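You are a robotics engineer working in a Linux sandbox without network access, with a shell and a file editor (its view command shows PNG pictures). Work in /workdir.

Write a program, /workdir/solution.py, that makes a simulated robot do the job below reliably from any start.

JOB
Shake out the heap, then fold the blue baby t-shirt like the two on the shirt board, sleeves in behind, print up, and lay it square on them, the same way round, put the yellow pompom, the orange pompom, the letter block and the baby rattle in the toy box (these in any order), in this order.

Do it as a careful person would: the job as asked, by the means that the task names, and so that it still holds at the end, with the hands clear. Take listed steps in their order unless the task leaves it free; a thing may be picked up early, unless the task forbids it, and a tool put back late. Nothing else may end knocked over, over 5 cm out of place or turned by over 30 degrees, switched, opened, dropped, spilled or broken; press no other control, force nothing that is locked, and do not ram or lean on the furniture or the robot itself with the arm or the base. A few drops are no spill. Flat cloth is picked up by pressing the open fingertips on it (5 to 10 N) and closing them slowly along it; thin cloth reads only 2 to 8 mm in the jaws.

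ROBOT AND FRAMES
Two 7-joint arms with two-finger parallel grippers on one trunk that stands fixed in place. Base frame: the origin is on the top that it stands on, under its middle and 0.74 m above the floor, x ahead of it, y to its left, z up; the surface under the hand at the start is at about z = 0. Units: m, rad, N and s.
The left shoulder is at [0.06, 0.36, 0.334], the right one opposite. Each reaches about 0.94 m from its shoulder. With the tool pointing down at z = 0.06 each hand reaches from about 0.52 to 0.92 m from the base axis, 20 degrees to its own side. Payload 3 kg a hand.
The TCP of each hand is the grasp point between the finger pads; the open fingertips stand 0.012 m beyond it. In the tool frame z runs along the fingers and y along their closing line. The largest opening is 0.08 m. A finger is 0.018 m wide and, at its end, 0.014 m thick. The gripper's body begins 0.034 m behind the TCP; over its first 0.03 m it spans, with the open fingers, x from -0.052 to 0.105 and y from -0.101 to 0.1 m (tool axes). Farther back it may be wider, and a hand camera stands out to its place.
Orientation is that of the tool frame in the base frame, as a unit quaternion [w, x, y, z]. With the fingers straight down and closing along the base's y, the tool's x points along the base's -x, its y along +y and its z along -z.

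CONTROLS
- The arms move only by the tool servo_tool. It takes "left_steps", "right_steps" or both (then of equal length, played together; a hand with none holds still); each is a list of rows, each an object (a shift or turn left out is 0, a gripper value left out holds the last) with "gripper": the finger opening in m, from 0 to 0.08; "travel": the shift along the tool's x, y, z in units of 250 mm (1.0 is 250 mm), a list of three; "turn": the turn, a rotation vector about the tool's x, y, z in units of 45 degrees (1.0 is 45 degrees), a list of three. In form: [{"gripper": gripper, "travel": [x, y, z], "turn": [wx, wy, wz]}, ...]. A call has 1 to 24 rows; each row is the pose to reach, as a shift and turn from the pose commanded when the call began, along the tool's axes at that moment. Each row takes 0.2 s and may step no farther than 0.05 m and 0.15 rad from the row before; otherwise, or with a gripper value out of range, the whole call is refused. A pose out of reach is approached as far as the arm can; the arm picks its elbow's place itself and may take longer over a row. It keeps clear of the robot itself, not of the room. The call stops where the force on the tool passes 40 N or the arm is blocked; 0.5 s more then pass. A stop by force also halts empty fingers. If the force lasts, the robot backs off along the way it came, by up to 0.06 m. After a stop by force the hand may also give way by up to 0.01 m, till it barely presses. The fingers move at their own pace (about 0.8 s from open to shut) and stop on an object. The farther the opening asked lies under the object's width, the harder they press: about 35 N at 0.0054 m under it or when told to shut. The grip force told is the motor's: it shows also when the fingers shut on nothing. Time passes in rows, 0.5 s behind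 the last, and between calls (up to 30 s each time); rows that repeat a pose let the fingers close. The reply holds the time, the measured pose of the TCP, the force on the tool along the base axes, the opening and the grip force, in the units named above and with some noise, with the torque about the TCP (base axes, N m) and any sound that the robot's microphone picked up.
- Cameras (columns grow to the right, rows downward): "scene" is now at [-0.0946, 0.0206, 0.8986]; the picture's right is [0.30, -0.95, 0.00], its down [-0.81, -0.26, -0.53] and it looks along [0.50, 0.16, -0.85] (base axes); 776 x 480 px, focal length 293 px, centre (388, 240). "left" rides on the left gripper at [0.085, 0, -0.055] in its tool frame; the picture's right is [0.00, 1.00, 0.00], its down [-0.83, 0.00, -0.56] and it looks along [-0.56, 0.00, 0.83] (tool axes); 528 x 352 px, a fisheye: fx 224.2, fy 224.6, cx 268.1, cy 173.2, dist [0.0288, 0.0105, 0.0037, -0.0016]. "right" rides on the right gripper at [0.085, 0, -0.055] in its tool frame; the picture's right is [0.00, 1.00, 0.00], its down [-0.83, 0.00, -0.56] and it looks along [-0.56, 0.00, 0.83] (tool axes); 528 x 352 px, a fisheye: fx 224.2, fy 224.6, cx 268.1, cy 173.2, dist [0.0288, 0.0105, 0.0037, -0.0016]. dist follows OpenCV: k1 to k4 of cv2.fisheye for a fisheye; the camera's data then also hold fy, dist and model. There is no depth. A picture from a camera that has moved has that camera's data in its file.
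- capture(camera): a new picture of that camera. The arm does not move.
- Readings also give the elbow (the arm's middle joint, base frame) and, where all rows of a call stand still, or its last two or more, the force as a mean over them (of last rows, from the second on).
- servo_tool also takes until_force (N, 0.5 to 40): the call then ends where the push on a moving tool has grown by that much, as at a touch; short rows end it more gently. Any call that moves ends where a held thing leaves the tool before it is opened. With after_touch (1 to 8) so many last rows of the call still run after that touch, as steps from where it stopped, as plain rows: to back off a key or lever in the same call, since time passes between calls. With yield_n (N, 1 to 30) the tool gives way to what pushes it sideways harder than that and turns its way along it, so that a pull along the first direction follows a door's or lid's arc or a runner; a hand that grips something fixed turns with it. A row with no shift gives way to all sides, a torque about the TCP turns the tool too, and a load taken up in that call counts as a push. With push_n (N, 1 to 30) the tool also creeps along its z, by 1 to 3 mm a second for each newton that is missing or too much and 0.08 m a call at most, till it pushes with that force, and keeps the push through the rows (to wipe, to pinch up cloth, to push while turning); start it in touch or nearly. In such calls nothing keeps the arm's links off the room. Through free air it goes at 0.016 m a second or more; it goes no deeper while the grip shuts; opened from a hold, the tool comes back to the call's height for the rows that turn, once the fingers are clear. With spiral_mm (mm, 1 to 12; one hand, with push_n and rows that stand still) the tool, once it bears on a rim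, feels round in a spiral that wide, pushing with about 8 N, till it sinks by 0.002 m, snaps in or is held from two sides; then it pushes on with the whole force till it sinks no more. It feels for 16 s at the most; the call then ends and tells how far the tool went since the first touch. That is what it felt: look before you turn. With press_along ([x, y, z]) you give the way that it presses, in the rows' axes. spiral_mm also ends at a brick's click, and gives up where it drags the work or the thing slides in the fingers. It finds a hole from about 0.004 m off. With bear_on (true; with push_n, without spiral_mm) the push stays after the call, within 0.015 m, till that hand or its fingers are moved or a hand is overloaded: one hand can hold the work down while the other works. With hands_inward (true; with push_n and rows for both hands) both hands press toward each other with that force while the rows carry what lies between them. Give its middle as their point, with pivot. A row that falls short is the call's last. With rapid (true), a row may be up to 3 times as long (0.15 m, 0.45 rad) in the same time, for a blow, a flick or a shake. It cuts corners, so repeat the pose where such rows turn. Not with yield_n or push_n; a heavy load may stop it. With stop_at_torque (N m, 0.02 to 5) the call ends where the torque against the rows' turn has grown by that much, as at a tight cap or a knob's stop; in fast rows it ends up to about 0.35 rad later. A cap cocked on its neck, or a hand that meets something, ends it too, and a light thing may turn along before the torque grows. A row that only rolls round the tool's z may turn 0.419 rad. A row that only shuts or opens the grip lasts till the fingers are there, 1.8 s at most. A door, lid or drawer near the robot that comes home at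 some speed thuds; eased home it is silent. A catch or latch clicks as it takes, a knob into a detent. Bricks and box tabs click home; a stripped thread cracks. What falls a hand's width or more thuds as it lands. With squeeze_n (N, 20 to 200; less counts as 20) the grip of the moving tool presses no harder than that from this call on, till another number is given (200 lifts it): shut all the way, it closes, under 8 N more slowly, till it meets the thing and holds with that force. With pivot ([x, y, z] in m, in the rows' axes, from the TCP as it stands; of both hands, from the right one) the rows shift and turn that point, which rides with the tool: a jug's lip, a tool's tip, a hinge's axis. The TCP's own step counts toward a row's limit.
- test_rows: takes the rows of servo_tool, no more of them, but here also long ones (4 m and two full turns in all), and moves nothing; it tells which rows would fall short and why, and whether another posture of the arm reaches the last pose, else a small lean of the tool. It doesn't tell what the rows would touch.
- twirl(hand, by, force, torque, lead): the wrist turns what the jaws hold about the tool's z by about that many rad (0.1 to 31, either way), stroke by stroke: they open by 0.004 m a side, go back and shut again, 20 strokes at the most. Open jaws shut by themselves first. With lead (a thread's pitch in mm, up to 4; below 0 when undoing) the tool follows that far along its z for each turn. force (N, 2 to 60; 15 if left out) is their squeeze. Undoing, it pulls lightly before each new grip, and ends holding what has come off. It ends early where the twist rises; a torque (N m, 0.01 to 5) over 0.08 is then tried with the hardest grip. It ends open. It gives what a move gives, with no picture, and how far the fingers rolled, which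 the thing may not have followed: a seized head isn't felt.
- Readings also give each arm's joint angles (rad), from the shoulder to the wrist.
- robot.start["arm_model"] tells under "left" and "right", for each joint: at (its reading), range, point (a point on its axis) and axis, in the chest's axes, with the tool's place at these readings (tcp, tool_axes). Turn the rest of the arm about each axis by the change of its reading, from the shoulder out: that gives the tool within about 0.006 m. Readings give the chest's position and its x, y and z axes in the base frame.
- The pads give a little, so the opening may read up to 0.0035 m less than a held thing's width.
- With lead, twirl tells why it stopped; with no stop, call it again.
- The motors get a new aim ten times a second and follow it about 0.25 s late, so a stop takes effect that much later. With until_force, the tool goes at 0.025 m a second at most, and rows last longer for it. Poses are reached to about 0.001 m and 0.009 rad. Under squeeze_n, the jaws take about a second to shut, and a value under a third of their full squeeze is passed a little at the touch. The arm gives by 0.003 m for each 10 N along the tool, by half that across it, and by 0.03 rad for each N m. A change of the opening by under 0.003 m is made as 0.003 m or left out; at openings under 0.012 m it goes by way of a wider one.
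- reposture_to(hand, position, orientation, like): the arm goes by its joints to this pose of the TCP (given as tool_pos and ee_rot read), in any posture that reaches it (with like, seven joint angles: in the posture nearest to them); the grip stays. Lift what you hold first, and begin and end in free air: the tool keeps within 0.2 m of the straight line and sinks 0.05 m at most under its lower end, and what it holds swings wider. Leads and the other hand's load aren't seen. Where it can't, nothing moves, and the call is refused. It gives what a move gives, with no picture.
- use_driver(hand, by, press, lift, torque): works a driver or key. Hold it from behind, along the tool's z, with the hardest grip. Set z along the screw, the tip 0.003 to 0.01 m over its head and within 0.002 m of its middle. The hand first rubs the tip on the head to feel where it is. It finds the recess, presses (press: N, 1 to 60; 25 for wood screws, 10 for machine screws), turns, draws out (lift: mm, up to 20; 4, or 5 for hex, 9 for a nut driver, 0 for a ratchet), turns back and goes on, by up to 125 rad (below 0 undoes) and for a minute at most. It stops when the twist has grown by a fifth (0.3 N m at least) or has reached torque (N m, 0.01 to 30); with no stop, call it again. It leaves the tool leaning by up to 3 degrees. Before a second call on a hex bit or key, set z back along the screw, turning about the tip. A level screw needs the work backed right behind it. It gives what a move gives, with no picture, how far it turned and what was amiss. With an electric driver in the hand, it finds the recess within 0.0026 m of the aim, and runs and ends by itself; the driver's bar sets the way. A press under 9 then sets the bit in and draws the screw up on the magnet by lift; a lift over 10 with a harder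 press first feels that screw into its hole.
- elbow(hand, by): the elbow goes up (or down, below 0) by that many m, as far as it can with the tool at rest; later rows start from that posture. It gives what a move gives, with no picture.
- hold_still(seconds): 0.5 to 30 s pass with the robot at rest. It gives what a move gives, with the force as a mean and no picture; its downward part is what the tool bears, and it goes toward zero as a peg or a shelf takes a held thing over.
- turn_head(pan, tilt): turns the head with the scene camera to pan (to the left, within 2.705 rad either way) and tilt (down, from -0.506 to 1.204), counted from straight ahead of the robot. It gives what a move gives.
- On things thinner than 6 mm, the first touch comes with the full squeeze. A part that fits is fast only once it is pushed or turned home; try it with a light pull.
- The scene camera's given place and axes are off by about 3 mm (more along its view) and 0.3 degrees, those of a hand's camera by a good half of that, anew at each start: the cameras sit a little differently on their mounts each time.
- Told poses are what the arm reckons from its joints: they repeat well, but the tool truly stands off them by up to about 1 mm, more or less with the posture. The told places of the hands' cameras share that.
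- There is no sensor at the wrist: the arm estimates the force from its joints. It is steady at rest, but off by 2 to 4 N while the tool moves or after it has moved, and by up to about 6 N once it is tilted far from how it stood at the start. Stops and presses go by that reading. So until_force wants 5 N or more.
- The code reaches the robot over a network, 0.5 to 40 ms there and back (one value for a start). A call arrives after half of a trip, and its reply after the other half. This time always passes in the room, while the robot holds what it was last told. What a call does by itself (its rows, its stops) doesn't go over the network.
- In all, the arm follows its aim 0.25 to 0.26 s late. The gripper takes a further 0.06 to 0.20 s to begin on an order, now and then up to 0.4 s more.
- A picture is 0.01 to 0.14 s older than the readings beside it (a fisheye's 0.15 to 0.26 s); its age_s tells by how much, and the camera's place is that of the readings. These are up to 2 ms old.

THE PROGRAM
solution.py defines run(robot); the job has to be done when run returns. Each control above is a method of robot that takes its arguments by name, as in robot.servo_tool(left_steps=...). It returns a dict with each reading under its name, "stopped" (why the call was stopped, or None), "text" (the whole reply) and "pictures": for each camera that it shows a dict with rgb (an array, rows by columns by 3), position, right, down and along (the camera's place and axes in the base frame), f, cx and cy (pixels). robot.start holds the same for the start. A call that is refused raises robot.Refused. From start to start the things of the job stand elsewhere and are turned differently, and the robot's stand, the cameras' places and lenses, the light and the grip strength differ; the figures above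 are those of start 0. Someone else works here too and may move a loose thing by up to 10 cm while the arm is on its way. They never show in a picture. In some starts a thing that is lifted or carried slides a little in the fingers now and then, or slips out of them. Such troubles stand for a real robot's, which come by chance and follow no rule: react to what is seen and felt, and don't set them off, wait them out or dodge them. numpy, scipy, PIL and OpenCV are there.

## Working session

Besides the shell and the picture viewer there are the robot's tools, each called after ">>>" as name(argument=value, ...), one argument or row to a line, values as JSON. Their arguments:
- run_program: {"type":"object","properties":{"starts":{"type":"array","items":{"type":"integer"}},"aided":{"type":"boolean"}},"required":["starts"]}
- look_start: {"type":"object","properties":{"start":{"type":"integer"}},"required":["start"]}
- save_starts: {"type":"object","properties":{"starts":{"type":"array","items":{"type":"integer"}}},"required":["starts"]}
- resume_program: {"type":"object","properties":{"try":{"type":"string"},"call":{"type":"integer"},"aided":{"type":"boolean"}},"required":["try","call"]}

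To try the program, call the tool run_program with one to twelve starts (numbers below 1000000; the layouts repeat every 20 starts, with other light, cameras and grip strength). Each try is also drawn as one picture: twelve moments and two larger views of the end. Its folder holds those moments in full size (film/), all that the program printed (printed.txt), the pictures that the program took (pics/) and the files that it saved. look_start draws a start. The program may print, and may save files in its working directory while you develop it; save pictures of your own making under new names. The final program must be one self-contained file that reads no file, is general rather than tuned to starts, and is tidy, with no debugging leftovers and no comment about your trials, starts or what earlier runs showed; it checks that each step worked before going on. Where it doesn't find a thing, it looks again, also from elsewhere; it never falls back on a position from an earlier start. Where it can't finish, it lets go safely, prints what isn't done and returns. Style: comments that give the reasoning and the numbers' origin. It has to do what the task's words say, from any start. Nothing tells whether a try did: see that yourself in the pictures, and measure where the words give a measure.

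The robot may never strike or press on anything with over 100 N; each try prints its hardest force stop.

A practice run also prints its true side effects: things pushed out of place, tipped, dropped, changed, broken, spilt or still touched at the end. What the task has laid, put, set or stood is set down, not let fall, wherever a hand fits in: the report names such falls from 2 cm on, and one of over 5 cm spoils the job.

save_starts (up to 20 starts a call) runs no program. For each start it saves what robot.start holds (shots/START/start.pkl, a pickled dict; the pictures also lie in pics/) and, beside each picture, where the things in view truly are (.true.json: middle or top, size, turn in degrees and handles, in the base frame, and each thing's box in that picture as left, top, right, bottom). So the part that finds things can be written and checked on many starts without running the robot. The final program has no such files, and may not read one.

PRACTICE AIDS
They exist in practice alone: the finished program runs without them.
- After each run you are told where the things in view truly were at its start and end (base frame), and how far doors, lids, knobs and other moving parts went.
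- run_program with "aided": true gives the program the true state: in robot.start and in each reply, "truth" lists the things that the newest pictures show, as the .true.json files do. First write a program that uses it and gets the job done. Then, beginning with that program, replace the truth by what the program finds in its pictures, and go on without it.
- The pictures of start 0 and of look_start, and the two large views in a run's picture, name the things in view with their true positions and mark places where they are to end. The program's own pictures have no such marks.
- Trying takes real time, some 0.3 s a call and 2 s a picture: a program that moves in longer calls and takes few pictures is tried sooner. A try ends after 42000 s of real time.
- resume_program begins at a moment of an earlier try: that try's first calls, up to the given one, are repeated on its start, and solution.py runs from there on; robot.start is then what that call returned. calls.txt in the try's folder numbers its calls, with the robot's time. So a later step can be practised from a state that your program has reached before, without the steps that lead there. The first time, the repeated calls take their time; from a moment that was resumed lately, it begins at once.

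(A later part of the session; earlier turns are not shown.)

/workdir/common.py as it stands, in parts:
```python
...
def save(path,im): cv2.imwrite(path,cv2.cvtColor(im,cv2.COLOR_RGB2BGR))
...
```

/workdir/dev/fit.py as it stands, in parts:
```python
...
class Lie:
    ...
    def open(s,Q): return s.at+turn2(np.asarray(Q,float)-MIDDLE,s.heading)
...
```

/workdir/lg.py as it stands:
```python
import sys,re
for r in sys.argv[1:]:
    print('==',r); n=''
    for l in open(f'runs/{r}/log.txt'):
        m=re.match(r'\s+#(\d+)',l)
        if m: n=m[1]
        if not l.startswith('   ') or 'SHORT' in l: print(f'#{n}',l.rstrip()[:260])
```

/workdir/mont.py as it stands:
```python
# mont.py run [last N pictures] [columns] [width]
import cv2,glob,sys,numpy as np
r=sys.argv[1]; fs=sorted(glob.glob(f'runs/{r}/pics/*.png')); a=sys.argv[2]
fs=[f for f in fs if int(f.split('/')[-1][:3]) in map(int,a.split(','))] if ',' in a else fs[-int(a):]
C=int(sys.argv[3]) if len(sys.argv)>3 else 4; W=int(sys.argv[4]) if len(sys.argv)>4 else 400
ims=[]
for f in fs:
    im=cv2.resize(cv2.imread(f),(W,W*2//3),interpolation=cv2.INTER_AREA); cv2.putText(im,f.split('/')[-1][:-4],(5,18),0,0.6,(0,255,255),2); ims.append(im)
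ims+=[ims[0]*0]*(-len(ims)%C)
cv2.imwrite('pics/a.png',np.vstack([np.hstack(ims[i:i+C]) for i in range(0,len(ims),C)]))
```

>>> run_program(
  starts=[0,2,3,7,8,18],
  aided=true,
)

```text
start 0: the program ran to its end; ended at 456 s after 391 calls; force stops 0; side effects: none; picture: runs/027_start0/film.png
truly, at the start (base frame, m): blue baby t-shirt middle [0.462, -0.074, 0.03], its own corners (two of the hem, then the upper outer ends) [[0.477, -0.103, 0.001], [0.414, -0.128, 0.002], [0.385, -0.109, 0.001], [0.524, -0.022, 0.001]], the middle of its top edge [0.426, -0.087, 0.034], 22% lying open; pompom middle [0.229, 0.216, 0.028], turned 178.0 degrees; toy box top [0.472, 0.168, 0.01], turned -92.0 degrees; pompom middle [0.245, 0.13, 0.028], turned -92.0 degrees; letter block middle [0.339, 0.235, 0.024], turned -84.0 degrees; baby rattle middle [0.335, 0.131, 0.021], turned -98.0 degrees; light switch rocker middle [0.786, 0.4, 0.453], turned to 7.0 degrees (shut -7.0, open 7.0); toy box middle [0.472, 0.168, 0.031], turned -92.0 degrees; toy board middle [0.382, 0.171, 0.003], turned -92.0 degrees; sewing tub middle [0.678, 0.201, 0.035], turned -90.0 degrees
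truly, at the end (base frame, m): blue baby t-shirt middle [0.462, -0.548, 0.061], its own corners (two of the hem, then the upper outer ends) [[0.534, -0.518, 0.062], [0.522, -0.616, 0.06], [0.48, -0.588, 0.051], [0.49, -0.523, 0.056]], the middle of its top edge [0.537, -0.54, 0.055], 27% lying open; pompom middle [0.229, 0.216, 0.028], turned 178.0 degrees; toy box top [0.472, 0.168, 0.01], turned -92.0 degrees; pompom middle [0.245, 0.13, 0.028], turned -92.0 degrees; letter block middle [0.339, 0.235, 0.024], turned -84.0 degrees; baby rattle middle [0.335, 0.131, 0.021], turned -98.0 degrees; folded baby t-shirt middle [0.449, -0.544, 0.036], turned -87.0 degrees; folded baby t-shirt middle [0.456, -0.542, 0.016], turned -89.0 degrees; shirt board middle [0.453, -0.541, 0.003], turned -88.0 degrees; toy board middle [0.382, 0.171, 0.003], turned -92.0 degrees; toy box middle [0.472, 0.168, 0.031], turned -92.0 degrees; light switch rocker middle [0.786, 0.4, 0.453], turned to 7.0 degrees (shut -7.0, open 7.0); sewing tub middle [0.678, 0.201, 0.035], turned -90.0 degrees
truly, parts that move: light switch rocker turns from -7 (shut) to 7 (open) degrees: 7 at the start, 7 to 7 on the way, 7 at the end

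start 2: the program ran to its end; ended at 223 s after 163 calls; force stops 1, the hardest at 43 N; side effects: none; picture: runs/027_start2/film.png
truly, at the start (base frame, m): blue baby t-shirt middle [0.416, 0.024, 0.034], its own corners (two of the hem, then the upper outer ends) [[0.455, -0.024, 0.002], [0.44, 0.005, 0.002], [0.467, 0.103, 0.006], [0.326, -0.014, 0.001]], the middle of its top edge [0.373, 0.103, 0.007], 23% lying open; pompom middle [0.204, 0.305, 0.028], turned -90.0 degrees; toy box top [0.429, 0.255, 0.01], turned -90.0 degrees; pompom middle [0.204, 0.21, 0.028], turned -90.0 degrees; letter block middle [0.294, 0.317, 0.024], turned -82.0 degrees; baby rattle middle [0.278, 0.227, 0.021], turned 83.0 degrees; sewing tub middle [0.629, 0.28, 0.035], turned -90.0 degrees; toy board middle [0.339, 0.255, 0.003], turned -90.0 degrees; toy box middle [0.429, 0.255, 0.031], turned -90.0 degrees; light switch rocker middle [0.735, 0.5, 0.453], turned to 7.0 degrees (shut -7.0, open 7.0)
truly, at the end (base frame, m): blue baby t-shirt middle [0.407, -0.058, 0.007], its own corners (two of the hem, then the upper outer ends) [[0.361, 0.106, 0.031], [0.428, 0.12, 0.011], [0.445, -0.117, 0.019], [0.386, -0.146, 0.024]], the middle of its top edge [0.42, -0.213, 0.002], 53% lying open; pompom middle [0.204, 0.305, 0.028], turned -90.0 degrees; toy box top [0.429, 0.255, 0.01], turned -90.0 degrees; pompom middle [0.204, 0.21, 0.028], turned -90.0 degrees; letter block middle [0.294, 0.317, 0.024], turned -82.0 degrees; baby rattle middle [0.278, 0.227, 0.021], turned 83.0 degrees; toy box middle [0.429, 0.255, 0.031], turned -90.0 degrees; toy board middle [0.339, 0.255, 0.003], turned -90.0 degrees; folded baby t-shirt middle [0.387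, -0.342, 0.036], turned -85.0 degrees; folded baby t-shirt middle [0.394, -0.339, 0.016], turned -87.0 degrees; shirt board middle [0.391, -0.34, 0.003], turned -86.0 degrees; sewing tub middle [0.629, 0.28, 0.035], turned -90.0 degrees; light switch rocker middle [0.735, 0.5, 0.453], turned to 7.0 degrees (shut -7.0, open 7.0)
truly, parts that move: light switch rocker turns from -7 (shut) to 7 (open) degrees: 7 at the start, 7 to 7 on the way, 7 at the end

start 3: the program ran to its end; ended at 239 s after 208 calls; force stops 0; side effects: none; picture: runs/027_start3/film.png
truly, at the start (base frame, m): blue baby t-shirt middle [0.446, -0.085, 0.03], its own corners (two of the hem, then the upper outer ends) [[0.431, -0.057, 0.001], [0.494, -0.032, 0.002], [0.523, -0.051, 0.001], [0.384, -0.138, 0.002]], the middle of its top edge [0.482, -0.073, 0.034], 22% lying open; pompom middle [0.243, 0.236, 0.028], turned -91.0 degrees; toy box top [0.467, 0.184, 0.01], turned -91.0 degrees; pompom middle [0.242, 0.141, 0.028], turned -91.0 degrees; letter block middle [0.333, 0.248, 0.024], turned -83.0 degrees; baby rattle middle [0.332, 0.144, 0.021], turned -97.0 degrees; toy box middle [0.467, 0.184, 0.031], turned -91.0 degrees; sewing tub middle [0.677, 0.201, 0.035], turned -90.0 degrees; toy board middle [0.377, 0.185, 0.003], turned -91.0 degrees; light switch rocker middle [0.785, 0.4, 0.453], turned to 7.0 degrees (shut -7.0, open 7.0)
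truly, at the end (base frame, m): blue baby t-shirt middle [0.429, -0.196, 0.005], its own corners (two of the hem, then the upper outer ends) [[0.523, -0.387, 0.003], [0.293, -0.341, 0.002], [0.293, -0.115, 0.001], [0.571, -0.168, 0.001]], the middle of its top edge [0.456, -0.043, 0.002], 90% lying open; pompom middle [0.243, 0.236, 0.028], turned -91.0 degrees; toy box top [0.467, 0.184, 0.01], turned -91.0 degrees; pompom middle [0.242, 0.141, 0.028], turned -91.0 degrees; letter block middle [0.333, 0.248, 0.024], turned -83.0 degrees; baby rattle middle [0.332, 0.144, 0.021], turned -97.0 degrees; folded baby t-shirt middle [0.483, -0.539, 0.036], turned -79.0 degrees; folded baby t-shirt middle [0.489, -0.532, 0.016], turned -80.0 degrees; shirt board middle [0.486, -0.536, 0.003], turned -79.0 degrees; toy box middle [0.467, 0.184, 0.031], turned -91.0 degrees; toy board middle [0.377, 0.185, 0.003], turned -91.0 degrees; light switch rocker middle [0.785, 0.4, 0.453], turned to 7.0 degrees (shut -7.0, open 7.0); sewing tub middle [0.677, 0.201, 0.035], turned -90.0 degrees
truly, parts that move: light switch rocker turns from -7 (shut) to 7 (open) degrees: 7 at the start, 7 to 7 on the way, 7 at the end

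start 7: the program ran to its end; ended at 274 s after 251 calls; force stops 0; side effects: none; picture: runs/027_start7/film.png
truly, at the start (base frame, m): blue baby t-shirt middle [0.442, -0.083, 0.034], its own corners (two of the hem, then the upper outer ends) [[0.403, -0.036, 0.002], [0.418, -0.065, 0.002], [0.391, -0.162, 0.006], [0.533, -0.045, 0.001]], the middle of its top edge [0.485, -0.163, 0.007], 23% lying open; pompom middle [0.222, 0.211, 0.028], turned 117.0 degrees; toy box top [0.465, 0.165, 0.01], turned -89.0 degrees; pompom middle [0.25, 0.101, 0.028], turned -31.0 degrees; letter block middle [0.328, 0.225, 0.024], turned -81.0 degrees; baby rattle middle [0.327, 0.104, 0.021], turned -112.0 degrees; light switch rocker middle [0.785, 0.4, 0.453], turned to 7.0 degrees (shut -7.0, open 7.0); sewing tub middle [0.676, 0.156, 0.035], turned -90.0 degrees; toy box middle [0.465, 0.165, 0.031], turned -89.0 degrees; toy board middle [0.375, 0.164, 0.003], turned -89.0 degrees; door lever middle [0.822, 0.762, 0.281], turned to -0.0 degrees (shut 0.0, open 40.0)
truly, at the end (base frame, m): blue baby t-shirt middle [0.462, -0.19, 0.005], its own corners (two of the hem, then the upper outer ends) [[0.589, -0.353, 0.004], [0.423, -0.365, 0.018], [0.445, -0.104, 0.017], [0.631, -0.087, 0.007]], the middle of its top edge [0.427, -0.034, 0.002], 80% lying open; pompom middle [0.222, 0.211, 0.028], turned 117.0 degrees; toy box top [0.465, 0.165, 0.01], turned -89.0 degrees; pompom middle [0.25, 0.101, 0.028], turned -31.0 degrees; letter block middle [0.328, 0.225, 0.024], turned -81.0 degrees; baby rattle middle [0.327, 0.104, 0.021], turned -112.0 degrees; folded baby t-shirt middle [0.488, -0.461, 0.036], turned -53.0 degrees; folded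 baby t-shirt middle [0.49, -0.459, 0.016], turned -54.0 degrees; shirt board middle [0.49, -0.457, 0.003], turned -54.0 degrees; toy box middle [0.465, 0.165, 0.031], turned -89.0 degrees; toy board middle [0.375, 0.164, 0.003], turned -89.0 degrees; light switch rocker middle [0.785, 0.4, 0.453], turned to 7.0 degrees (shut -7.0, open 7.0)
truly, parts that move: light switch rocker turns from -7 (shut) to 7 (open) degrees: 7 at the start, 7 to 7 on the way, 7 at the end; door lever turns from 0 (shut) to 40 (open) degrees: -0 at the start, -0 to -0 on the way, -0 at the end

start 8: the program ran to its end; ended at 324 s after 237 calls; force stops 2, the hardest at 59 N; side effects: none; picture: runs/027_start8/film.png
truly, at the start (base frame, m): blue baby t-shirt middle [0.446, 0.015, 0.03], its own corners (two of the hem, then the upper outer ends) [[0.431, 0.043, 0.001], [0.494, 0.068, 0.002], [0.523, 0.049, 0.001], [0.384, -0.038, 0.001]], the middle of its top edge [0.482, 0.027, 0.034], 22% lying open; pompom middle [0.237, 0.314, 0.028], turned 110.0 degrees; toy box top [0.471, 0.235, 0.01], turned -93.0 degrees; pompom middle [0.244, 0.201, 0.028], turned -93.0 degrees; letter block middle [0.339, 0.304, 0.024], turned -85.0 degrees; baby rattle middle [0.334, 0.2, 0.021], turned -99.0 degrees; toy box middle [0.471, 0.235, 0.031], turned -93.0 degrees; toy board middle [0.381, 0.239, 0.003], turned -93.0 degrees; sewing tub middle [0.68, 0.274, 0.035], turned -89.0 degrees; light switch rocker middle [0.785, 0.5, 0.453], turned to 7.0 degrees (shut -7.0, open 7.0)
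truly, at the end (base frame, m): blue baby t-shirt middle [0.401, -0.062, 0.005], its own corners (two of the hem, then the upper outer ends) [[0.31, -0.254, 0.02], [0.196, -0.051, 0.011], [0.381, 0.149, 0.019], [0.521, -0.169, 0.002]], the middle of its top edge [0.54, 0.014, 0.003], 96% lying open; pompom middle [0.237, 0.314, 0.028], turned 110.0 degrees; toy box top [0.471, 0.235, 0.01], turned -93.0 degrees; pompom middle [0.257, 0.13, 0.021], turned 125.0 degrees; letter block middle [0.339, 0.304, 0.024], turned -85.0 degrees; baby rattle middle [0.334, 0.203, 0.021], turned -99.0 degrees; toy box middle [0.471, 0.235, 0.031], turned -93.0 degrees; toy board middle [0.381, 0.239, 0.003], turned -93.0 degrees; folded baby t-shirt middle [0.435, -0.31, 0.036], turned -64.0 degrees; folded baby t-shirt middle [0.439, -0.303, 0.016], turned -65.0 degrees; shirt board middle [0.437, -0.305, 0.003], turned -65.0 degrees; sewing tub middle [0.68, 0.274, 0.035], turned -89.0 degrees
truly, parts that move: light switch rocker turns from -7 (shut) to 7 (open) degrees: 7 at the start, 7 to 7 on the way, 7 at the end

start 18: the program ran to its end; ended at 227 s after 168 calls; force stops 1, the hardest at 55 N; side effects: none; picture: runs/027_start18/film.png
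truly, at the start (base frame, m): blue baby t-shirt middle [0.462, -0.074, 0.03], its own corners (two of the hem, then the upper outer ends) [[0.477, -0.103, 0.001], [0.414, -0.128, 0.002], [0.385, -0.109, 0.001], [0.524, -0.021, 0.001]], the middle of its top edge [0.426, -0.087, 0.034], 22% lying open; pompom middle [0.254, 0.205, 0.028], turned -90.0 degrees; toy box top [0.479, 0.155, 0.01], turned -90.0 degrees; pompom middle [0.254, 0.11, 0.028], turned -90.0 degrees; letter block middle [0.344, 0.217, 0.024], turned -82.0 degrees; baby rattle middle [0.328, 0.116, 0.021], turned -104.0 degrees; light switch rocker middle [0.785, 0.4, 0.453], turned to 7.0 degrees (shut -7.0, open 7.0); sewing tub middle [0.681, 0.163, 0.035], turned -91.0 degrees; toy box middle [0.479, 0.155, 0.031], turned -90.0 degrees; toy board middle [0.389, 0.155, 0.003], turned -90.0 degrees; door lever middle [0.822, 0.762, 0.281], turned to -0.0 degrees (shut 0.0, open 40.0)
truly, at the end (base frame, m): blue baby t-shirt middle [0.509, -0.226, 0.008], its own corners (two of the hem, then the upper outer ends) [[0.509, -0.04, 0.014], [0.595, -0.087, 0.017], [0.535, -0.267, 0.022], [0.501, -0.312, 0.019]], the middle of its top edge [0.456, -0.372, 0.002], 58% lying open; pompom middle [0.254, 0.205, 0.028], turned -90.0 degrees; toy box top [0.479, 0.155, 0.01], turned -90.0 degrees; pompom middle [0.254, 0.11, 0.028], turned -90.0 degrees; letter block middle [0.344, 0.217, 0.024], turned -82.0 degrees; baby rattle middle [0.328, 0.116, 0.021], turned -104.0 degrees; folded baby t-shirt middle [0.349, -0.473, 0.036], turned -127.0 degrees; folded baby t-shirt middle [0.352, -0.472, 0.016], turned -128.0 degrees; shirt board middle [0.354, -0.473, 0.003], turned -127.0 degrees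; toy board middle [0.389, 0.155, 0.003], turned -90.0 degrees; toy box middle [0.479, 0.155, 0.031], turned -90.0 degrees; light switch rocker middle [0.785, 0.4, 0.453], turned to 7.0 degrees (shut -7.0, open 7.0)
truly, parts that move: light switch rocker turns from -7 (shut) to 7 (open) degrees: 7 at the start, 7 to 7 on the way, 7 at the end; door lever turns from 0 (shut) to 40 (open) degrees: -0 at the start, -0 to -0 on the way, -0 at the end
```

```bash
cd /workdir; python3 lg.py $(cd runs; ls -d 027_*) | cut -c1-240
```

```text
== 027_start0
#4 box [0.473 0.164] 0.0 pile [ 0.445 -0.543] 0.021152359497491613 lane -0.14628771460700887
#7 open_out: area 0.021 shown 0.16 flat False up False holds [] cost 0.31 at [ 0.566 -0.14 ] 112.0
#44 stretch to [ 0.42  -0.197] 30.0 way -114.0 cost 0.005
#53 open_out: area 0.0609 shown 0.46 flat False up True holds [0, 3] cost 0.047 at [ 0.409 -0.212] 243.0
#53 no way for hold 0 0
#53 lay_out 3 flips [False, True] from [ 0.412 -0.209] 245.0 to [ 0.421 -0.176] 180.0 cost 0.021 spares 3 crossing [-46. -70.]
#58 SETBACK the edge of the shirt is no longer where it was seen
#64 open_out: area 0.0609 shown 0.46 flat False up True holds [0, 3] cost 0.047 at [ 0.409 -0.212] 243.0
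#84 stretch to [ 0.48  -0.076] 290.0 way 74.0 cost 0.009
#93 open_out: area 0.0511 shown 0.43 flat False up True holds [2] cost 0.376 at [ 0.484 -0.024] 133.0
#93 lay_out 2 flips [False, True] from [ 0.484 -0.024] 133.0 to [ 0.38  -0.137] 120.0 cost 0.007 spares 3 crossing [63. 50.]
#110 open_out: area 0.0869 shown 0.74 flat False up True holds [0, 1, 2] cost 0.155 at [ 0.383 -0.137] 121.0
#164 lay_out 0 flips [np.True_] from [ 0.35  -0.133] 135.0 to [ 0.42  -0.206] 340.0 cost 0.064 spares 3 crossing [-45. -20.]
#184 open_out: area 0.0815 shown 0.53 flat False up False holds [0, 1, 3] cost 0.101 at [ 0.384 -0.183] 346.0
#184 lay_out 1 flips [False, True] from [ 0.384 -0.183] 346.0 to [ 0.5   -0.206] 20.0 cost 0.007 spares 3 crossing [-14.  20.]
#202 open_out: area 0.093 shown 0.86 flat True up False holds [0, 1, 2, 3] cost 0.146 at [ 0.482 -0.209] 21.0
#258 lay_out 0 flips [np.False_] from [ 0.482 -0.209] 21.0 to [ 0.42  -0.206] 340.0 cost 0.064 spares 3 crossing [ 21. -20.]
#277 open_out: area 0.0892 shown 0.72 flat True up False holds [0, 1] cost 0.065 at [ 0.407 -0.205] 340.0
#283 fold leans [0.0, -0.34]
#297 side 1 edges [0.083 0.083 0.079 0.073 0.071] length [-0.002  0.334]
#298 fold leans [0.12, 0.0]
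#299    #299 [4502s t=336.6] 8 l:[0.245,-0.264,0.151] Fz1 w40.7 e0.50 r:[0.407,-0.406,0.146] Fz1 w39.5 e0.63  SHORT
#300    #300 [4503s t=337.3] 2 l:[0.245,-0.264,0.151] Fz1 w40.7 e0.50 r:[0.4,-0.414,0.14] Fz1 w39.5 e0.63  SHORT
#304    #304 [4515s t=342.2] 3 l:[0.233,-0.27,0.046] Fz1 w40.7 e0.49 r:[0.414,-0.38,0.073] Fz1 w39.5 e0.33  SHORT
#314 side -1 edges [0.08  0.077 0.074 0.072 0.074] length [-0.003  0.334]
#314 strip -0.002641379430171214 0.3343508130110305 -0.07376999818396261 0.07133032263993748
#326 fold leans [-0.34, 0.12]
#339    #339 [4893s t=385.9] 7 l:[0.252,-0.084,0.074] Fz-1 w17.5 e0.59 r:[0.211,-0.195,0.061] Fz0 w17.5 e0.48  SHORT
#340    #340 [4898s t=387.2] 5 l:[0.252,-0.085,0.083] Fz-0 w39.5 e0.60 r:[0.212,-0.194,0.065] Fz1 w40.3 e0.46  SHORT
#341    #341 [4900s t=387.9] 5 l:[0.252,-0.084,0.087] Fz-1 w39.5 e0.60 r:[0.213,-0.194,0.067] Fz1 w40.3 e0.45  SHORT
#342    #342 [4901s t=388.6] 5 l:[0.252,-0.084,0.089] Fz-1 w39.5 e0.60 r:[0.213,-0.193,0.071] Fz0 w40.3 e0.44  SHORT
#343    #343 [4902s t=389.3] 4 l:[0.252,-0.084,0.091] Fz-1 w39.5 e0.60 r:[0.214,-0.192,0.074] Fz1 w40.3 e0.43  SHORT
#347    #347 [4914s t=395.2] 4 r:[0.216,-0.187,0.111] Fz-1 w40.3 e0.28  SHORT
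#353 bundle [ 0.304 -0.158] 161.2 sides [0.175 0.163] fill 0.96 duck [-0.027  0.011] 679
#353 over [ 0.146 -0.372 -0.128  0.393] turn 159.6
#353 tow cost 0.024 True path [([-0.08, 0.37], 0.01, 160), ([-0.04, 0.28], 0.04, 137), ([0.06, 0.19], 0.04, 137), ([0.16, 0.1], 0.04, 137), ([0.21, 0.03], 0.08, 129), ([0.18, -0.01], 0.11, 99), ([0.14, -0.01], 0.13, 68), ([0.11, -0.01], 0.1
#371 bundle [ 0.459 -0.545] 349.4 sides [0.176 0.157] fill 0.88 duck [-0.038 -0.001] 493
#371 over [-0.004 -0.002  0.003 -0.01 ] turn -12.2
#371 tow cost 0.0 True path [([-0.06, 0.01], 0.06, -12), ([0.05, -0.01], 0.2, -12), ([-0.05, -0.0], 0.11, 0)]
#388 bundle [ 0.465 -0.545] -3.4 sides [0.179 0.157] fill 0.89 duck [-0.038 -0.002] 531
#388 over [-0.009  0.     0.01  -0.012] turn -5.5
#388 DONE
== 027_start18
#4 box [0.483 0.153] 0.0 pile [ 0.352 -0.472] -0.6545587025222321 lane -0.14687622956649504
#7 open_out: area 0.0211 shown 0.16 flat False up False holds [] cost 0.318 at [ 0.57  -0.138] 112.0
#44 stretch to [ 0.4   -0.217] 30.0 way -114.0 cost 0.007
#53 open_out: area 0.0612 shown 0.49 flat False up False holds [1, 3] cost 0.316 at [ 0.413 -0.257] 99.0
#53 lay_out 1 flips [False, True] from [ 0.413 -0.257] 99.0 to [ 0.52  -0.167] 330.0 cost 0.009 spares 3 crossing [-81. -30.]
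#71 open_out: area 0.091 shown 0.71 flat True up True holds [0, 1, 2, 3] cost 0.231 at [ 0.517 -0.154] 331.0
#95 lay_out 0 flips [np.True_] from [ 0.517 -0.154] 331.0 to [ 0.5   -0.216] 250.0 cost 0.054 spares 3 crossing [-29.  70.]
#110    #110 [2599s t=160.6] 19 l:[0.418,-0.113,0.08] Fz-1 w3.6 e0.57 r:[0.634,-0.172,0.063] Fz-3 w2.4 e0.55  SHORT
#116 open_out: area 0.0885 shown 0.67 flat True up False holds [0, 1, 3] cost 0.056 at [ 0.509 -0.225] 251.0
#125 fold leans [0.0, -0.34]
#139 side 1 edges [0.079 0.08  0.078 0.076 0.082] length [-0.008  0.333]
#139 fold leans [0.12, 0.12]
#153 side -1 edges [0.084 0.078 0.078 0.081 0.088] length [-0.006  0.332]
#153 strip -0.005659848758486702 0.33211875476954145 -0.08743901592039004 0.09014481017198862
#155 fold leans [0.0, -0.12]
#156    #156 [3142s t=211.9] 14 l:[0.475,-0.207,0.208] Fz0 w46.4 e0.55 r:[0.51,-0.378,0.199] Fz-1 w45.6 e0.41  SHORT
#157    #157 [3150s t=214.4] 15 l:[0.419,-0.299,0.163] Fz1 w46.4 e0.49 r:[0.537,-0.388,0.16] Fz-3 w45.6 e0.38  SHORT
#158    #158 [3153s t=215.1] 6 l:[0.419,-0.3,0.163] Fz1 w46.4 e0.49 r:[0.537,-0.388,0.16] Fz-3 w45.6 e0.38  SHORT
#159    #159 [3155s t=215.8] 6 l:[0.418,-0.302,0.161] Fz2 w46.4 e0.48 r:[0.538,-0.389,0.157] Fz-2 w45.6 e0.38  SHORT
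#160    #160 [3157s t=216.6] 6 l:[0.417,-0.303,0.161] Fz2 w46.4 e0.48 r:[0.539,-0.389,0.156] Fz-2 w45.6 e0.38  SHORT
#160 SETBACK the hands did not get where they were sent: None
#165 FAILED the shirt does not lie neatly folded on the pile
== 027_start2
#4 box [0.427 0.253] 0.0 pile [ 0.385 -0.339] 0.06540146177726269 lane -0.027169486478066718
#7 open_out: area 0.0245 shown 0.17 flat False up False holds [] cost 0.247 at [ 0.485 -0.06 ] 178.0
#44 stretch to [ 0.42  -0.128] 50.0 way -94.0 cost 0.006
#53 open_out: area 0.0633 shown 0.53 flat False up True holds [1, 3] cost 0.369 at [ 0.419 -0.146] 125.0
#53 lay_out 1 flips [False, True] from [ 0.419 -0.146] 125.0 to [ 0.5   -0.087] 0.0 cost 0.019 spares 3 crossing [-55.   0.]
#71 open_out: area 0.0892 shown 0.65 flat True up False holds [0, 1, 3] cost 0.182 at [ 0.487 -0.087] 0.0
#93 lay_out 0 flips [np.False_] from [ 0.487 -0.087] 0.0 to [ 0.4   -0.057] 270.0 cost 0.103 spares 3 crossing [  0. -90.]
#111 open_out: area 0.0912 shown 0.78 flat True up False holds [0, 1, 2, 3] cost 0.057 at [ 0.406 -0.057] 272.0
#118 fold leans [0.34, -0.12]
#131 side 1 edges [0.076 0.073 0.072 0.073 0.074] length [-0.006  0.334]
#131 fold leans [0.0, 0.12]
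#145 side -1 edges [0.075 0.078 0.079 0.079 0.085] length [-0.007  0.334]
#145 strip -0.007029229933424689 0.3341790034615494 -0.084509936637965 0.07263579312474476
#149 fold leans [0.0, -0.12]
#153    #153 [2922s t=206.9] 3 l:[0.478,-0.204,0.046] Fz0 w46.1 e0.35 r:[0.343,-0.205,0.057] Fz0 w45.6 e0.59  SHORT
#155    #155 [2931s t=209.3] 4 until_force l:[0.478,-0.204,0.036] Fz1 w46.1 e0.35 r:[0.345,-0.204,0.045] Fz-0 w45.6 e0.49  SHORT
#155 SETBACK a hand did not get down to the cloth
#160 FAILED the shirt does not lie neatly folded on the pile
== 027_start3
#4 box [0.466 0.175] 0.0 pile [ 0.477 -0.54 ] 0.18147455223138387 lane -0.1453484628633788
#7 open_out: area 0.0209 shown 0.14 flat False up False holds [] cost 0.18 at [ 0.342 -0.114] 170.0
#44 stretch to [ 0.38  -0.196] 20.0 way -124.0 cost 0.005
#53 open_out: area 0.0608 shown 0.51 flat False up True holds [1, 3] cost 0.131 at [ 0.373 -0.241] 98.0
#53 lay_out 1 flips [False, True] from [ 0.373 -0.241] 98.0 to [ 0.5   -0.145] 330.0 cost 0.007 spares 3 crossing [-82. -30.]
#71 open_out: area 0.085 shown 0.57 flat False up False holds [1, 2, 3] cost 0.208 at [ 0.483 -0.155] 336.0
#71 no way for hold 2 0
#71 lay_out 1 flips [False, True] from [ 0.483 -0.155] 336.0 to [ 0.5   -0.145] 330.0 cost 0.007 spares 3 crossing [-24. -30.]
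#88 open_out: area 0.0851 shown 0.55 flat False up False holds [0, 1, 2, 3] cost 0.22 at [ 0.498 -0.136] 332.0
#140 lay_out 0 flips [np.False_] from [ 0.498 -0.136] 332.0 to [ 0.44  -0.196] 80.0 cost 0.06 spares 3 crossing [-28.  80.]
#151    #151 [2700s t=183.2] 7 l:[0.374,0.065,0.429] Fz-1 w2.5 e0.65 r:[0.551,-0.025,0.428] Fz3 w2.7 e0.63  SHORT
#157    #157 [2918s t=197.0] 7 l:[0.306,-0.34,0.029] Fz-0 w16.5 e0.45 r:[0.514,-0.378,0.041] Fz-0 w16.6 e0.58  SHORT
#158    #158 [2929s t=197.8] 6 l:[0.306,-0.339,0.031] Fz1 w16.5 e0.45 r:[0.513,-0.378,0.05] Fz1 w16.6 e0.58  SHORT
#159    #159 [2935s t=198.6] 6 l:[0.306,-0.34,0.031] Fz0 w16.5 e0.45 r:[0.513,-0.378,0.056] Fz1 w16.6 e0.59  SHORT
#160    #160 [2938s t=199.3] 6 l:[0.306,-0.34,0.032] Fz0 w16.5 e0.45 r:[0.514,-0.378,0.058] Fz1 w16.6 e0.59  SHORT
#161    #161 [2942s t=200.0] 6 l:[0.306,-0.34,0.034] Fz0 w16.5 e0.45 r:[0.513,-0.378,0.059] Fz1 w16.6 e0.59  SHORT
#163    #163 [2949s t=201.3] 5 l:[0.306,-0.34,0.034] Fz0 w40.5 e0.45  SHORT
#164    #164 [2951s t=202.0] 10 l:[0.306,-0.34,0.034] Fz0 w40.5 e0.45  SHORT
#165    #165 [2953s t=202.8] 10 l:[0.306,-0.34,0.034] Fz0 w40.5 e0.45  SHORT
#166    #166 [2956s t=203.5] 10 l:[0.306,-0.34,0.034] Fz0 w40.5 e0.45  SHORT
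#167    #167 [2958s t=204.2] 10 l:[0.306,-0.34,0.034] Fz-0 w40.5 e0.45  SHORT
#171 open_out: area 0.085 shown 0.68 flat True up False holds [0, 1] cost 0.063 at [ 0.421 -0.209] 80.0
#194 fold leans [0.0, 0.24]
#195    #195 [3050s t=226.4] 15 l:[0.26,-0.034,0.161] Fz-1 w40.5 e0.65 r:[0.307,-0.333,0.168] Fz2 w39.8 e0.40  SHORT
#196    #196 [3054s t=227.2] 7 l:[0.257,-0.046,0.157] Fz-1 w40.5 e0.65 r:[0.307,-0.333,0.168] Fz2 w39.8 e0.40  SHORT
#197    #197 [3058s t=228.6] 7 l:[0.253,-0.052,0.156] Fz-1 w40.5 e0.65 r:[0.307,-0.333,0.168] Fz2 w39.8 e0.40  SHORT
#198    #198 [3062s t=229.6] 7 l:[0.254,-0.054,0.155] Fz-0 w40.5 e0.65 r:[0.307,-0.333,0.168] Fz2 w39.8 e0.40  SHORT
#199    #199 [3065s t=230.3] 7 l:[0.253,-0.055,0.155] Fz-0 w40.5 e0.65 r:[0.307,-0.333,0.168] Fz3 w39.8 e0.40  SHORT
#199 SETBACK the hands did not get where they were sent: None
#205 FAILED the shirt does not lie neatly folded on the pile
== 027_start7
#4 box [0.461 0.165] 0.0 pile [ 0.478 -0.454] 0.6368919769965911 lane -0.1449078825964273
#7 open_out: area 0.0204 shown 0.14 flat False up False holds [] cost 0.414 at [0.513 0.005] 17.0
#44 stretch to [ 0.48  -0.245] 40.0 way -104.0 cost 0.01
#53 open_out: area 0.0531 shown 0.34 flat False up True holds [0] cost 0.335 at [ 0.481 -0.28 ] 318.0
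#109 lay_out 0 flips [np.True_] from [ 0.481 -0.28 ] 318.0 to [ 0.42  -0.164] 250.0 cost 0.11 spares 3 crossing [-42.  70.]
#120    #120 [2020s t=120.2] 19 l:[0.236,-0.344,0.368] Fz-0 w2.7 e0.53 r:[0.446,-0.422,0.354] Fz-2 w2.9 e0.44  SHORT
#129 open_out: area 0.0706 shown 0.31 flat False up True holds [0, 1] cost 0.073 at [ 0.419 -0.158] 251.0
#129 lay_out 1 flips [False, True] from [ 0.399 -0.119] 253.0 to [ 0.421 -0.165] 180.0 cost 0.02 spares 3 crossing [73.  0.]
#135    #135 [2315s t=152.5] 3 l:[0.258,-0.221,0.131] Fz-1 w39.8 e0.56 r:[0.462,-0.282,0.108] Fz-0 w39.8 e0.61  SHORT
#145    #145 [2785s t=176.1] 7 l:[0.286,-0.062,0.04] Fz-1 w17.5 e0.57 r:[0.286,-0.27,0.02] Fz-1 w16.6 e0.62  SHORT
#146    #146 [2799s t=177.5] 7 l:[0.286,-0.061,0.053] Fz-1 w17.5 e0.58 r:[0.285,-0.27,0.035] Fz-2 w16.6 e0.64  SHORT
#147    #147 [2801s t=178.2] 6 l:[0.286,-0.063,0.052] Fz-0 w17.5 e0.58 r:[0.285,-0.27,0.035] Fz-2 w16.6 e0.64  SHORT
#148    #148 [2803s t=179.0] 6 l:[0.285,-0.062,0.056] Fz-1 w17.5 e0.58 r:[0.285,-0.27,0.035] Fz-2 w16.6 e0.64  SHORT
#149    #149 [2805s t=179.7] 6 l:[0.286,-0.062,0.058] Fz-1 w17.5 e0.58 r:[0.285,-0.27,0.035] Fz-2 w16.6 e0.64  SHORT
#153    #153 [2818s t=185.0] 5 r:[0.285,-0.27,0.035] Fz-3 w39.6 e0.64  SHORT
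#154    #154 [2819s t=185.7] 10 r:[0.285,-0.27,0.035] Fz-3 w39.6 e0.64  SHORT
#155    #155 [2821s t=186.4] 10 r:[0.285,-0.27,0.035] Fz-3 w39.6 e0.64  SHORT
#156    #156 [2823s t=187.2] 10 r:[0.285,-0.27,0.035] Fz-3 w39.6 e0.64  SHORT
#157    #157 [2825s t=187.9] 10 r:[0.285,-0.27,0.035] Fz-3 w39.6 e0.64  SHORT
#159 open_out: area 0.0686 shown 0.32 flat False up True holds [0, 2, 3] cost 0.182 at [ 0.426 -0.154] 164.0
#195 lay_out 0 flips [np.True_] from [ 0.393 -0.177] 183.0 to [ 0.46  -0.185] 90.0 cost 0.112 spares 1 crossing [ 3. 90.]
#204    #204 [3188s t=220.1] 3 l:[0.359,0.042,0.43] Fz-0 w2.3 e0.65 r:[0.575,0.023,0.43] Fz-2 w4.0 e0.61  SHORT
#213 open_out: area 0.0924 shown 0.82 flat True up False holds [0, 1, 2, 3] cost 0.116 at [ 0.438 -0.196] 96.0
#222 fold leans [-0.12, 0.0]
#236 side 1 edges [0.084 0.087 0.085 0.087 0.09 ] length [-0.001  0.334]
#239 fold leans [-0.24, 0.12]
#244 SETBACK a hand did not get down to the cloth
#248 FAILED the shirt does not lie neatly folded on the pile
== 027_start8
#4 box [0.469 0.244] -0.03490658503988659 pile [ 0.445 -0.314] 0.5367414493428879 lane -0.015798273324447776
#7 open_out: area 0.0206 shown 0.13 flat False up False holds [] cost 0.325 at [0.343 0.008] 168.0
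#44 stretch to [ 0.44  -0.126] 50.0 way -94.0 cost 0.006
#53 open_out: area 0.0667 shown 0.47 flat False up False holds [0, 2, 3] cost 0.165 at [ 0.449 -0.106] 265.0
#53 no way for hold 0 0
#53 lay_out 2 flips [False, True] from [ 0.439 -0.102] 258.0 to [ 0.381 -0.056] 180.0 cost 0.042 spares 3 crossing [  8. -70.]
#66    #66 [1953s t=115.6] 20 l:[0.503,-0.096,0.07] Fz0 w3.4 e0.29 r:[0.298,-0.18,0.062] Fz1 w3.2 e0.64  SHORT
#67    #67 [1972s t=116.4] 5 l:[0.503,-0.096,0.07] Fz1 w3.4 e0.29 r:[0.302,-0.188,0.055] Fz1 w3.2 e0.64  SHORT
#68    #68 [1990s t=117.1] 5 l:[0.503,-0.096,0.07] Fz0 w3.4 e0.29 r:[0.303,-0.192,0.051] Fz0 w3.2 e0.64  SHORT
#69    #69 [2011s t=117.8] 5 l:[0.504,-0.096,0.07] Fz0 w3.4 e0.29 r:[0.304,-0.194,0.049] Fz1 w3.2 e0.64  SHORT
#70    #70 [2033s t=118.6] 5 l:[0.504,-0.096,0.07] Fz0 w3.4 e0.29 r:[0.304,-0.195,0.049] Fz2 w3.2 e0.64  SHORT
#70 SETBACK the hands did not get where they were sent: None
#77 open_out: area 0.0851 shown 0.52 flat False up False holds [0, 1, 2, 3] cost 0.209 at [ 0.384 -0.012] 184.0
#112 lay_out 0 flips [np.False_] from [ 0.363 -0.018] 186.0 to [ 0.38  -0.066] 110.0 cost 0.097 spares 1 crossing [  6. -70.]
#132 open_out: area 0.082 shown 0.5 flat False up False holds [0, 1, 3] cost 0.132 at [ 0.391 -0.077] 113.0
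#132 no way for hold 1 0
#146 lay_out 0 flips [np.False_] from [ 0.391 -0.077] 113.0 to [ 0.46  -0.035] 270.0 cost 0.149 spares 3 crossing [-67.  90.]
#166 open_out: area 0.0863 shown 0.68 flat True up False holds [0, 1, 3] cost 0.111 at [ 0.477 -0.028] 273.0
#166 no way for hold 0 0
#166 lay_out 1 flips [False, True] from [ 0.477 -0.028] 273.0 to [ 0.34  -0.046] 190.0 cost 0.02 spares 3 crossing [-87.  10.]
#186 open_out: area 0.086 shown 0.63 flat True up True holds [0, 1] cost 0.185 at [ 0.343 -0.029] 191.0
#199 lay_out 0 flips [np.True_] from [ 0.343 -0.029] 191.0 to [ 0.4   -0.066] 30.0 cost 0.09 spares 3 crossing [11. 30.]
#218 open_out: area 0.0908 shown 0.78 flat True up False holds [0, 1, 2] cost 0.088 at [ 0.392 -0.061] 27.0
#226 fold leans [0.0, 0.12]
#231 SETBACK the hands did not get where they were sent: stopped in row 3 (left hand): the force on the tool passed its limit at 59 N (the readings are from after the stop); the commanded pose is now the measured one
#234 FAILED the shirt does not lie neatly folded on the pile
```

```bash
cd /workdir; grep -a "passed its limit" -B3 runs/027_start*/log.txt | grep -av truth | cut -c1-260 | sed 's/runs.027_//'; python3 mont.py 027_start0 12 4 400
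```

```text
start18/log.txt-   #144 [2938s t=195.4] 3 l:[0.434,-0.05,0.045] Fz-1 w39.6 e0.56 r:[0.305,-0.227,0.045] Fz-1 w40.0 e0.64  
start18/log.txt-   #145 [2955s t=197.5] 4 until_force l:[0.435,-0.047,0.016] Fz2 w39.6 e0.54 r:[0.306,-0.23,0.015] Fz3 w40.0 e0.62 stopped in row 4 (left hand): the force on the tool changed by as much as was asked; the commanded pose now li 
start18/log.txt:   #146 [2986s t=199.4] 7 push_n l:[0.448,-0.052,0.016] Fz2 w2.4 e0.54 r:[0.32,-0.235,0.015] Fz9 w2.4 e0.62 stopped in row 7 (right hand): the force on the tool passed its limit at 55 N (the readings are from after the 
--
start2/log.txt-   #98 [1989s t=132.6] 3 l:[0.326,0.027,0.045] Fz0 w39.6 e0.60 r:[0.328,-0.187,0.045] Fz2 w40.6 e0.63  
start2/log.txt-   #99 [2022s t=134.7] 4 until_force l:[0.327,0.026,0.015] Fz2 w39.6 e0.59 r:[0.329,-0.187,0.015] Fz2 w40.6 e0.61 stopped in row 4 (left hand): the force on the tool changed by as much as was asked; the commanded pose now li 
start2/log.txt:   #100 [2082s t=137.2] 7 push_n l:[0.346,0.025,0.015] Fz1 w4.1 e0.58 r:[0.347,-0.188,0.014] Fz4 w2.4 e0.61 stopped in row 7 (right hand): the force on the tool passed its limit at 43 N (the readings are from after the 
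--
start8/log.txt-   #151 pic right
start8/log.txt-   #152 [2710s t=183.8] 3 l:[0.55,-0.193,0.045] Fz2 w39.9 e0.44 r:[0.352,-0.248,0.045] Fz0 w39.9 e0.63  
start8/log.txt:   #153 [2730s t=185.6] 4 until_force l:[0.549,-0.193,0.018] Fz0 w39.9 e0.42 r:[0.352,-0.248,0.018] Fz3 w39.9 e0.61 stopped in row 4 (right hand): the force on the tool passed its limit at 40 N (the readings are from after the 
--
start8/log.txt-   #230 pic right
start8/log.txt:   #231 [4124s t=317.6] 3 l:[0.364,0.141,0.048] Fz2 w40.0 e0.62 r:[0.209,-0.036,0.047] Fz1 w39.7 e0.62 stopped in row 3 (left hand): the force on the tool passed its limit at 59 N (the readings are from after the  
start8/log.txt:SETBACK the hands did not get where they were sent: stopped in row 3 (left hand): the force on the tool passed its limit at 59 N (the readings are from after the stop); the commanded pose is now the measured one
```

View /workdir/pics/a.png

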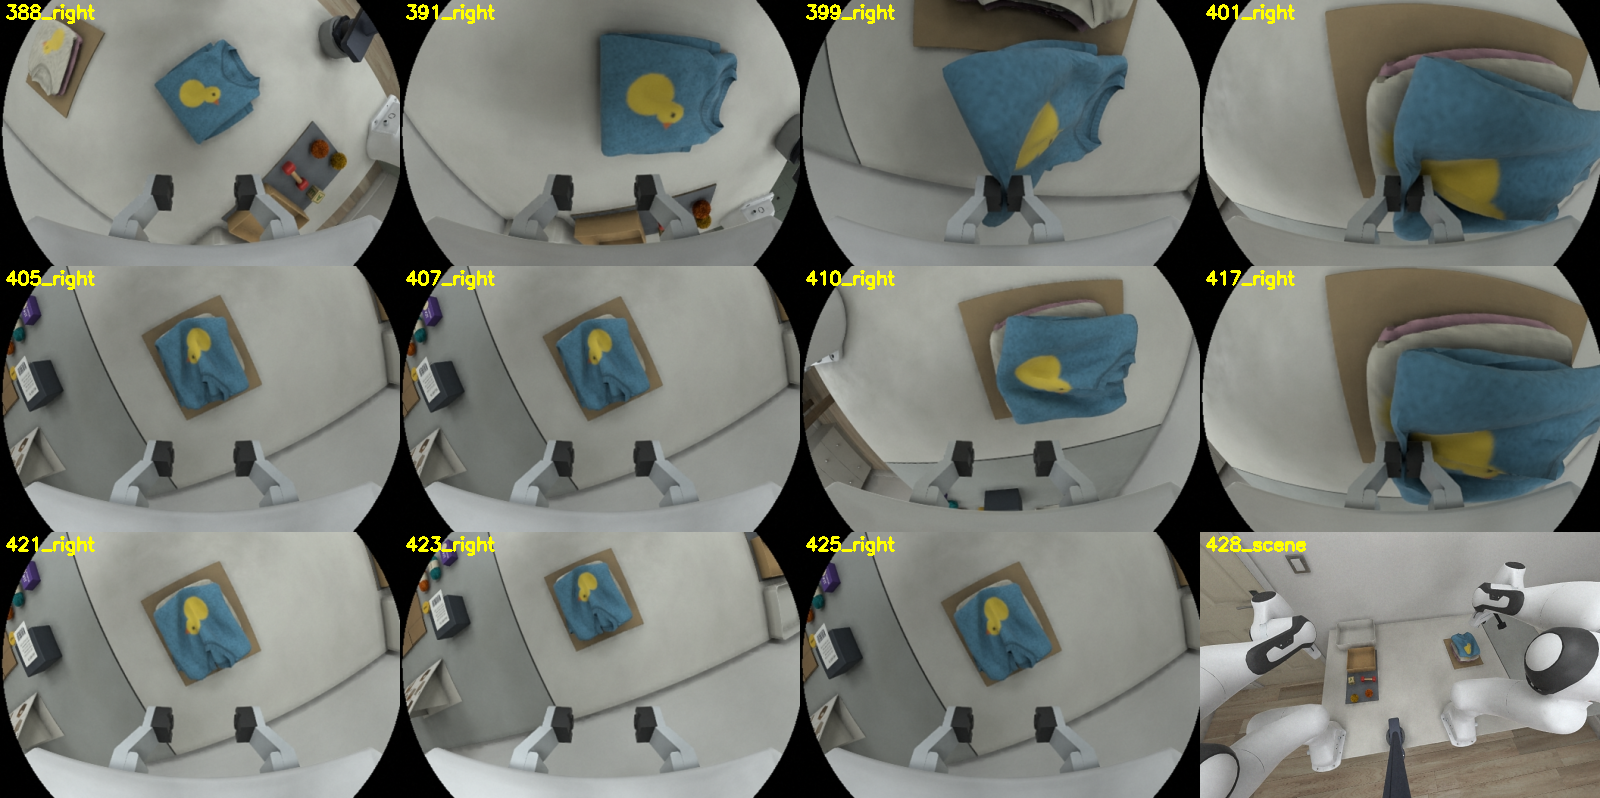

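```bash
cd /workdir; ls runs | sed -n '/016/,$p' | tr '\n' ' '; for r in 016_start0 016_start16 017_start16 018_start16 020_start16; do echo == $r; grep -av '#' runs/$r/log.txt | grep -av truth | tail -5 | cut -c1-520; done; ls runs/016_start16
```

```text
016_start0 016_start16 016_start2 016_start7 016_start8 016_start900 017_start16 018_start16 019_start16 020_start900 020_start901 020_start902 020_start903 020_start904 020_start905 021_start900 021_start920 021_start940 022_start800 022_start900 022_start920 022_start940 022_start960 022_start980 023_start900 023_start920 023_start940 024_start16 025_start16 026_start16 027_start0 027_start18 027_start2 027_start3 027_start7 027_start8 == 016_start0
    place=S.open_out()
  File "solution.py", line 1176, in open_out
    raise GiveUp('the shirt could not be laid out flat')
<run_path>.GiveUp: the shirt could not be laid out flat

== 016_start16
tow cost 0.012 radius 0.12 run 0.06 facings [518. 475. 432. 389. 355. 310. 265. 243.]
bundle [ 0.325 -0.429] 347.3 sides [0.161 0.153] fill 0.85 duck [-0.026  0.013] 644
on pile [-0.019 -0.009] 14.4 miss 0.049
bundle [ 0.352 -0.43 ] 328.7 sides [0.175 0.144] fill 0.84 duck [-0.033  0.006] 585
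on pile [0.005 0.003] -4.2 miss 0.015
== 017_start16
strip -0.004341330702654626 0.3314235275669068 -0.07081303661253642 0.06717509256354018
bundle [ 0.456 -0.084] 76.4 sides [0.191 0.146] fill 0.9
lean 0.3 room 0.020000000000000018
bundle [ 0.34  -0.365] -26.0 sides [0.195 0.203] fill 0.69
on pile [-0.031  0.05 ] 0.4
== 018_start16
[([0.268, 0.111], 0.04), ([0.263, 0.08], 0.04), ([0.253, 0.052], 0.04), ([0.238, 0.025], 0.04), ([0.218, 0.002], 0.051), ([0.194, -0.017], 0.072), ([0.167, -0.031], 0.093), ([0.137, -0.04], 0.101), ([0.107, -0.021], 0.107), ([0.077, -0.02], 0.122), ([0.047, -0.016], 0.143), ([0.02, -0.009], 0.15), ([-0.005, -0.0], 0.15), ([-0.02, -0.0], 0.142), ([-0.035, -0.0], 0.129), ([-0.05, -0.0], 0.109), ([-0.065, -0.0], 0.085)]
bundle [ 0.337 -0.435] -30.1 sides [0.178 0.147] fill 0.9
on pile [-0.002 -0.014] -3.7
== 020_start16
calls.txt
film
film.png
log.txt
pics
printed.txt
solution.pygrep: runs/020_start16/log.txt: No such file or directory
```

```bash
cd /workdir; python3 mont.py 016_start16 10 5 380; cp pics/a.png pics/b.png; python3 mont.py 018_start16 5 5 380; python3 - <<'E'
from PIL import Image
a=Image.open('/workdir/pics/b.png'); b=Image.open('/workdir/pics/a.png')
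W=Image.new('RGB',(a.width,a.height+b.height)); W.paste(a,(0,0)); W.paste(b,(0,a.height)); W.save('/workdir/pics/a.png')
E
```

```text
(no output)
```

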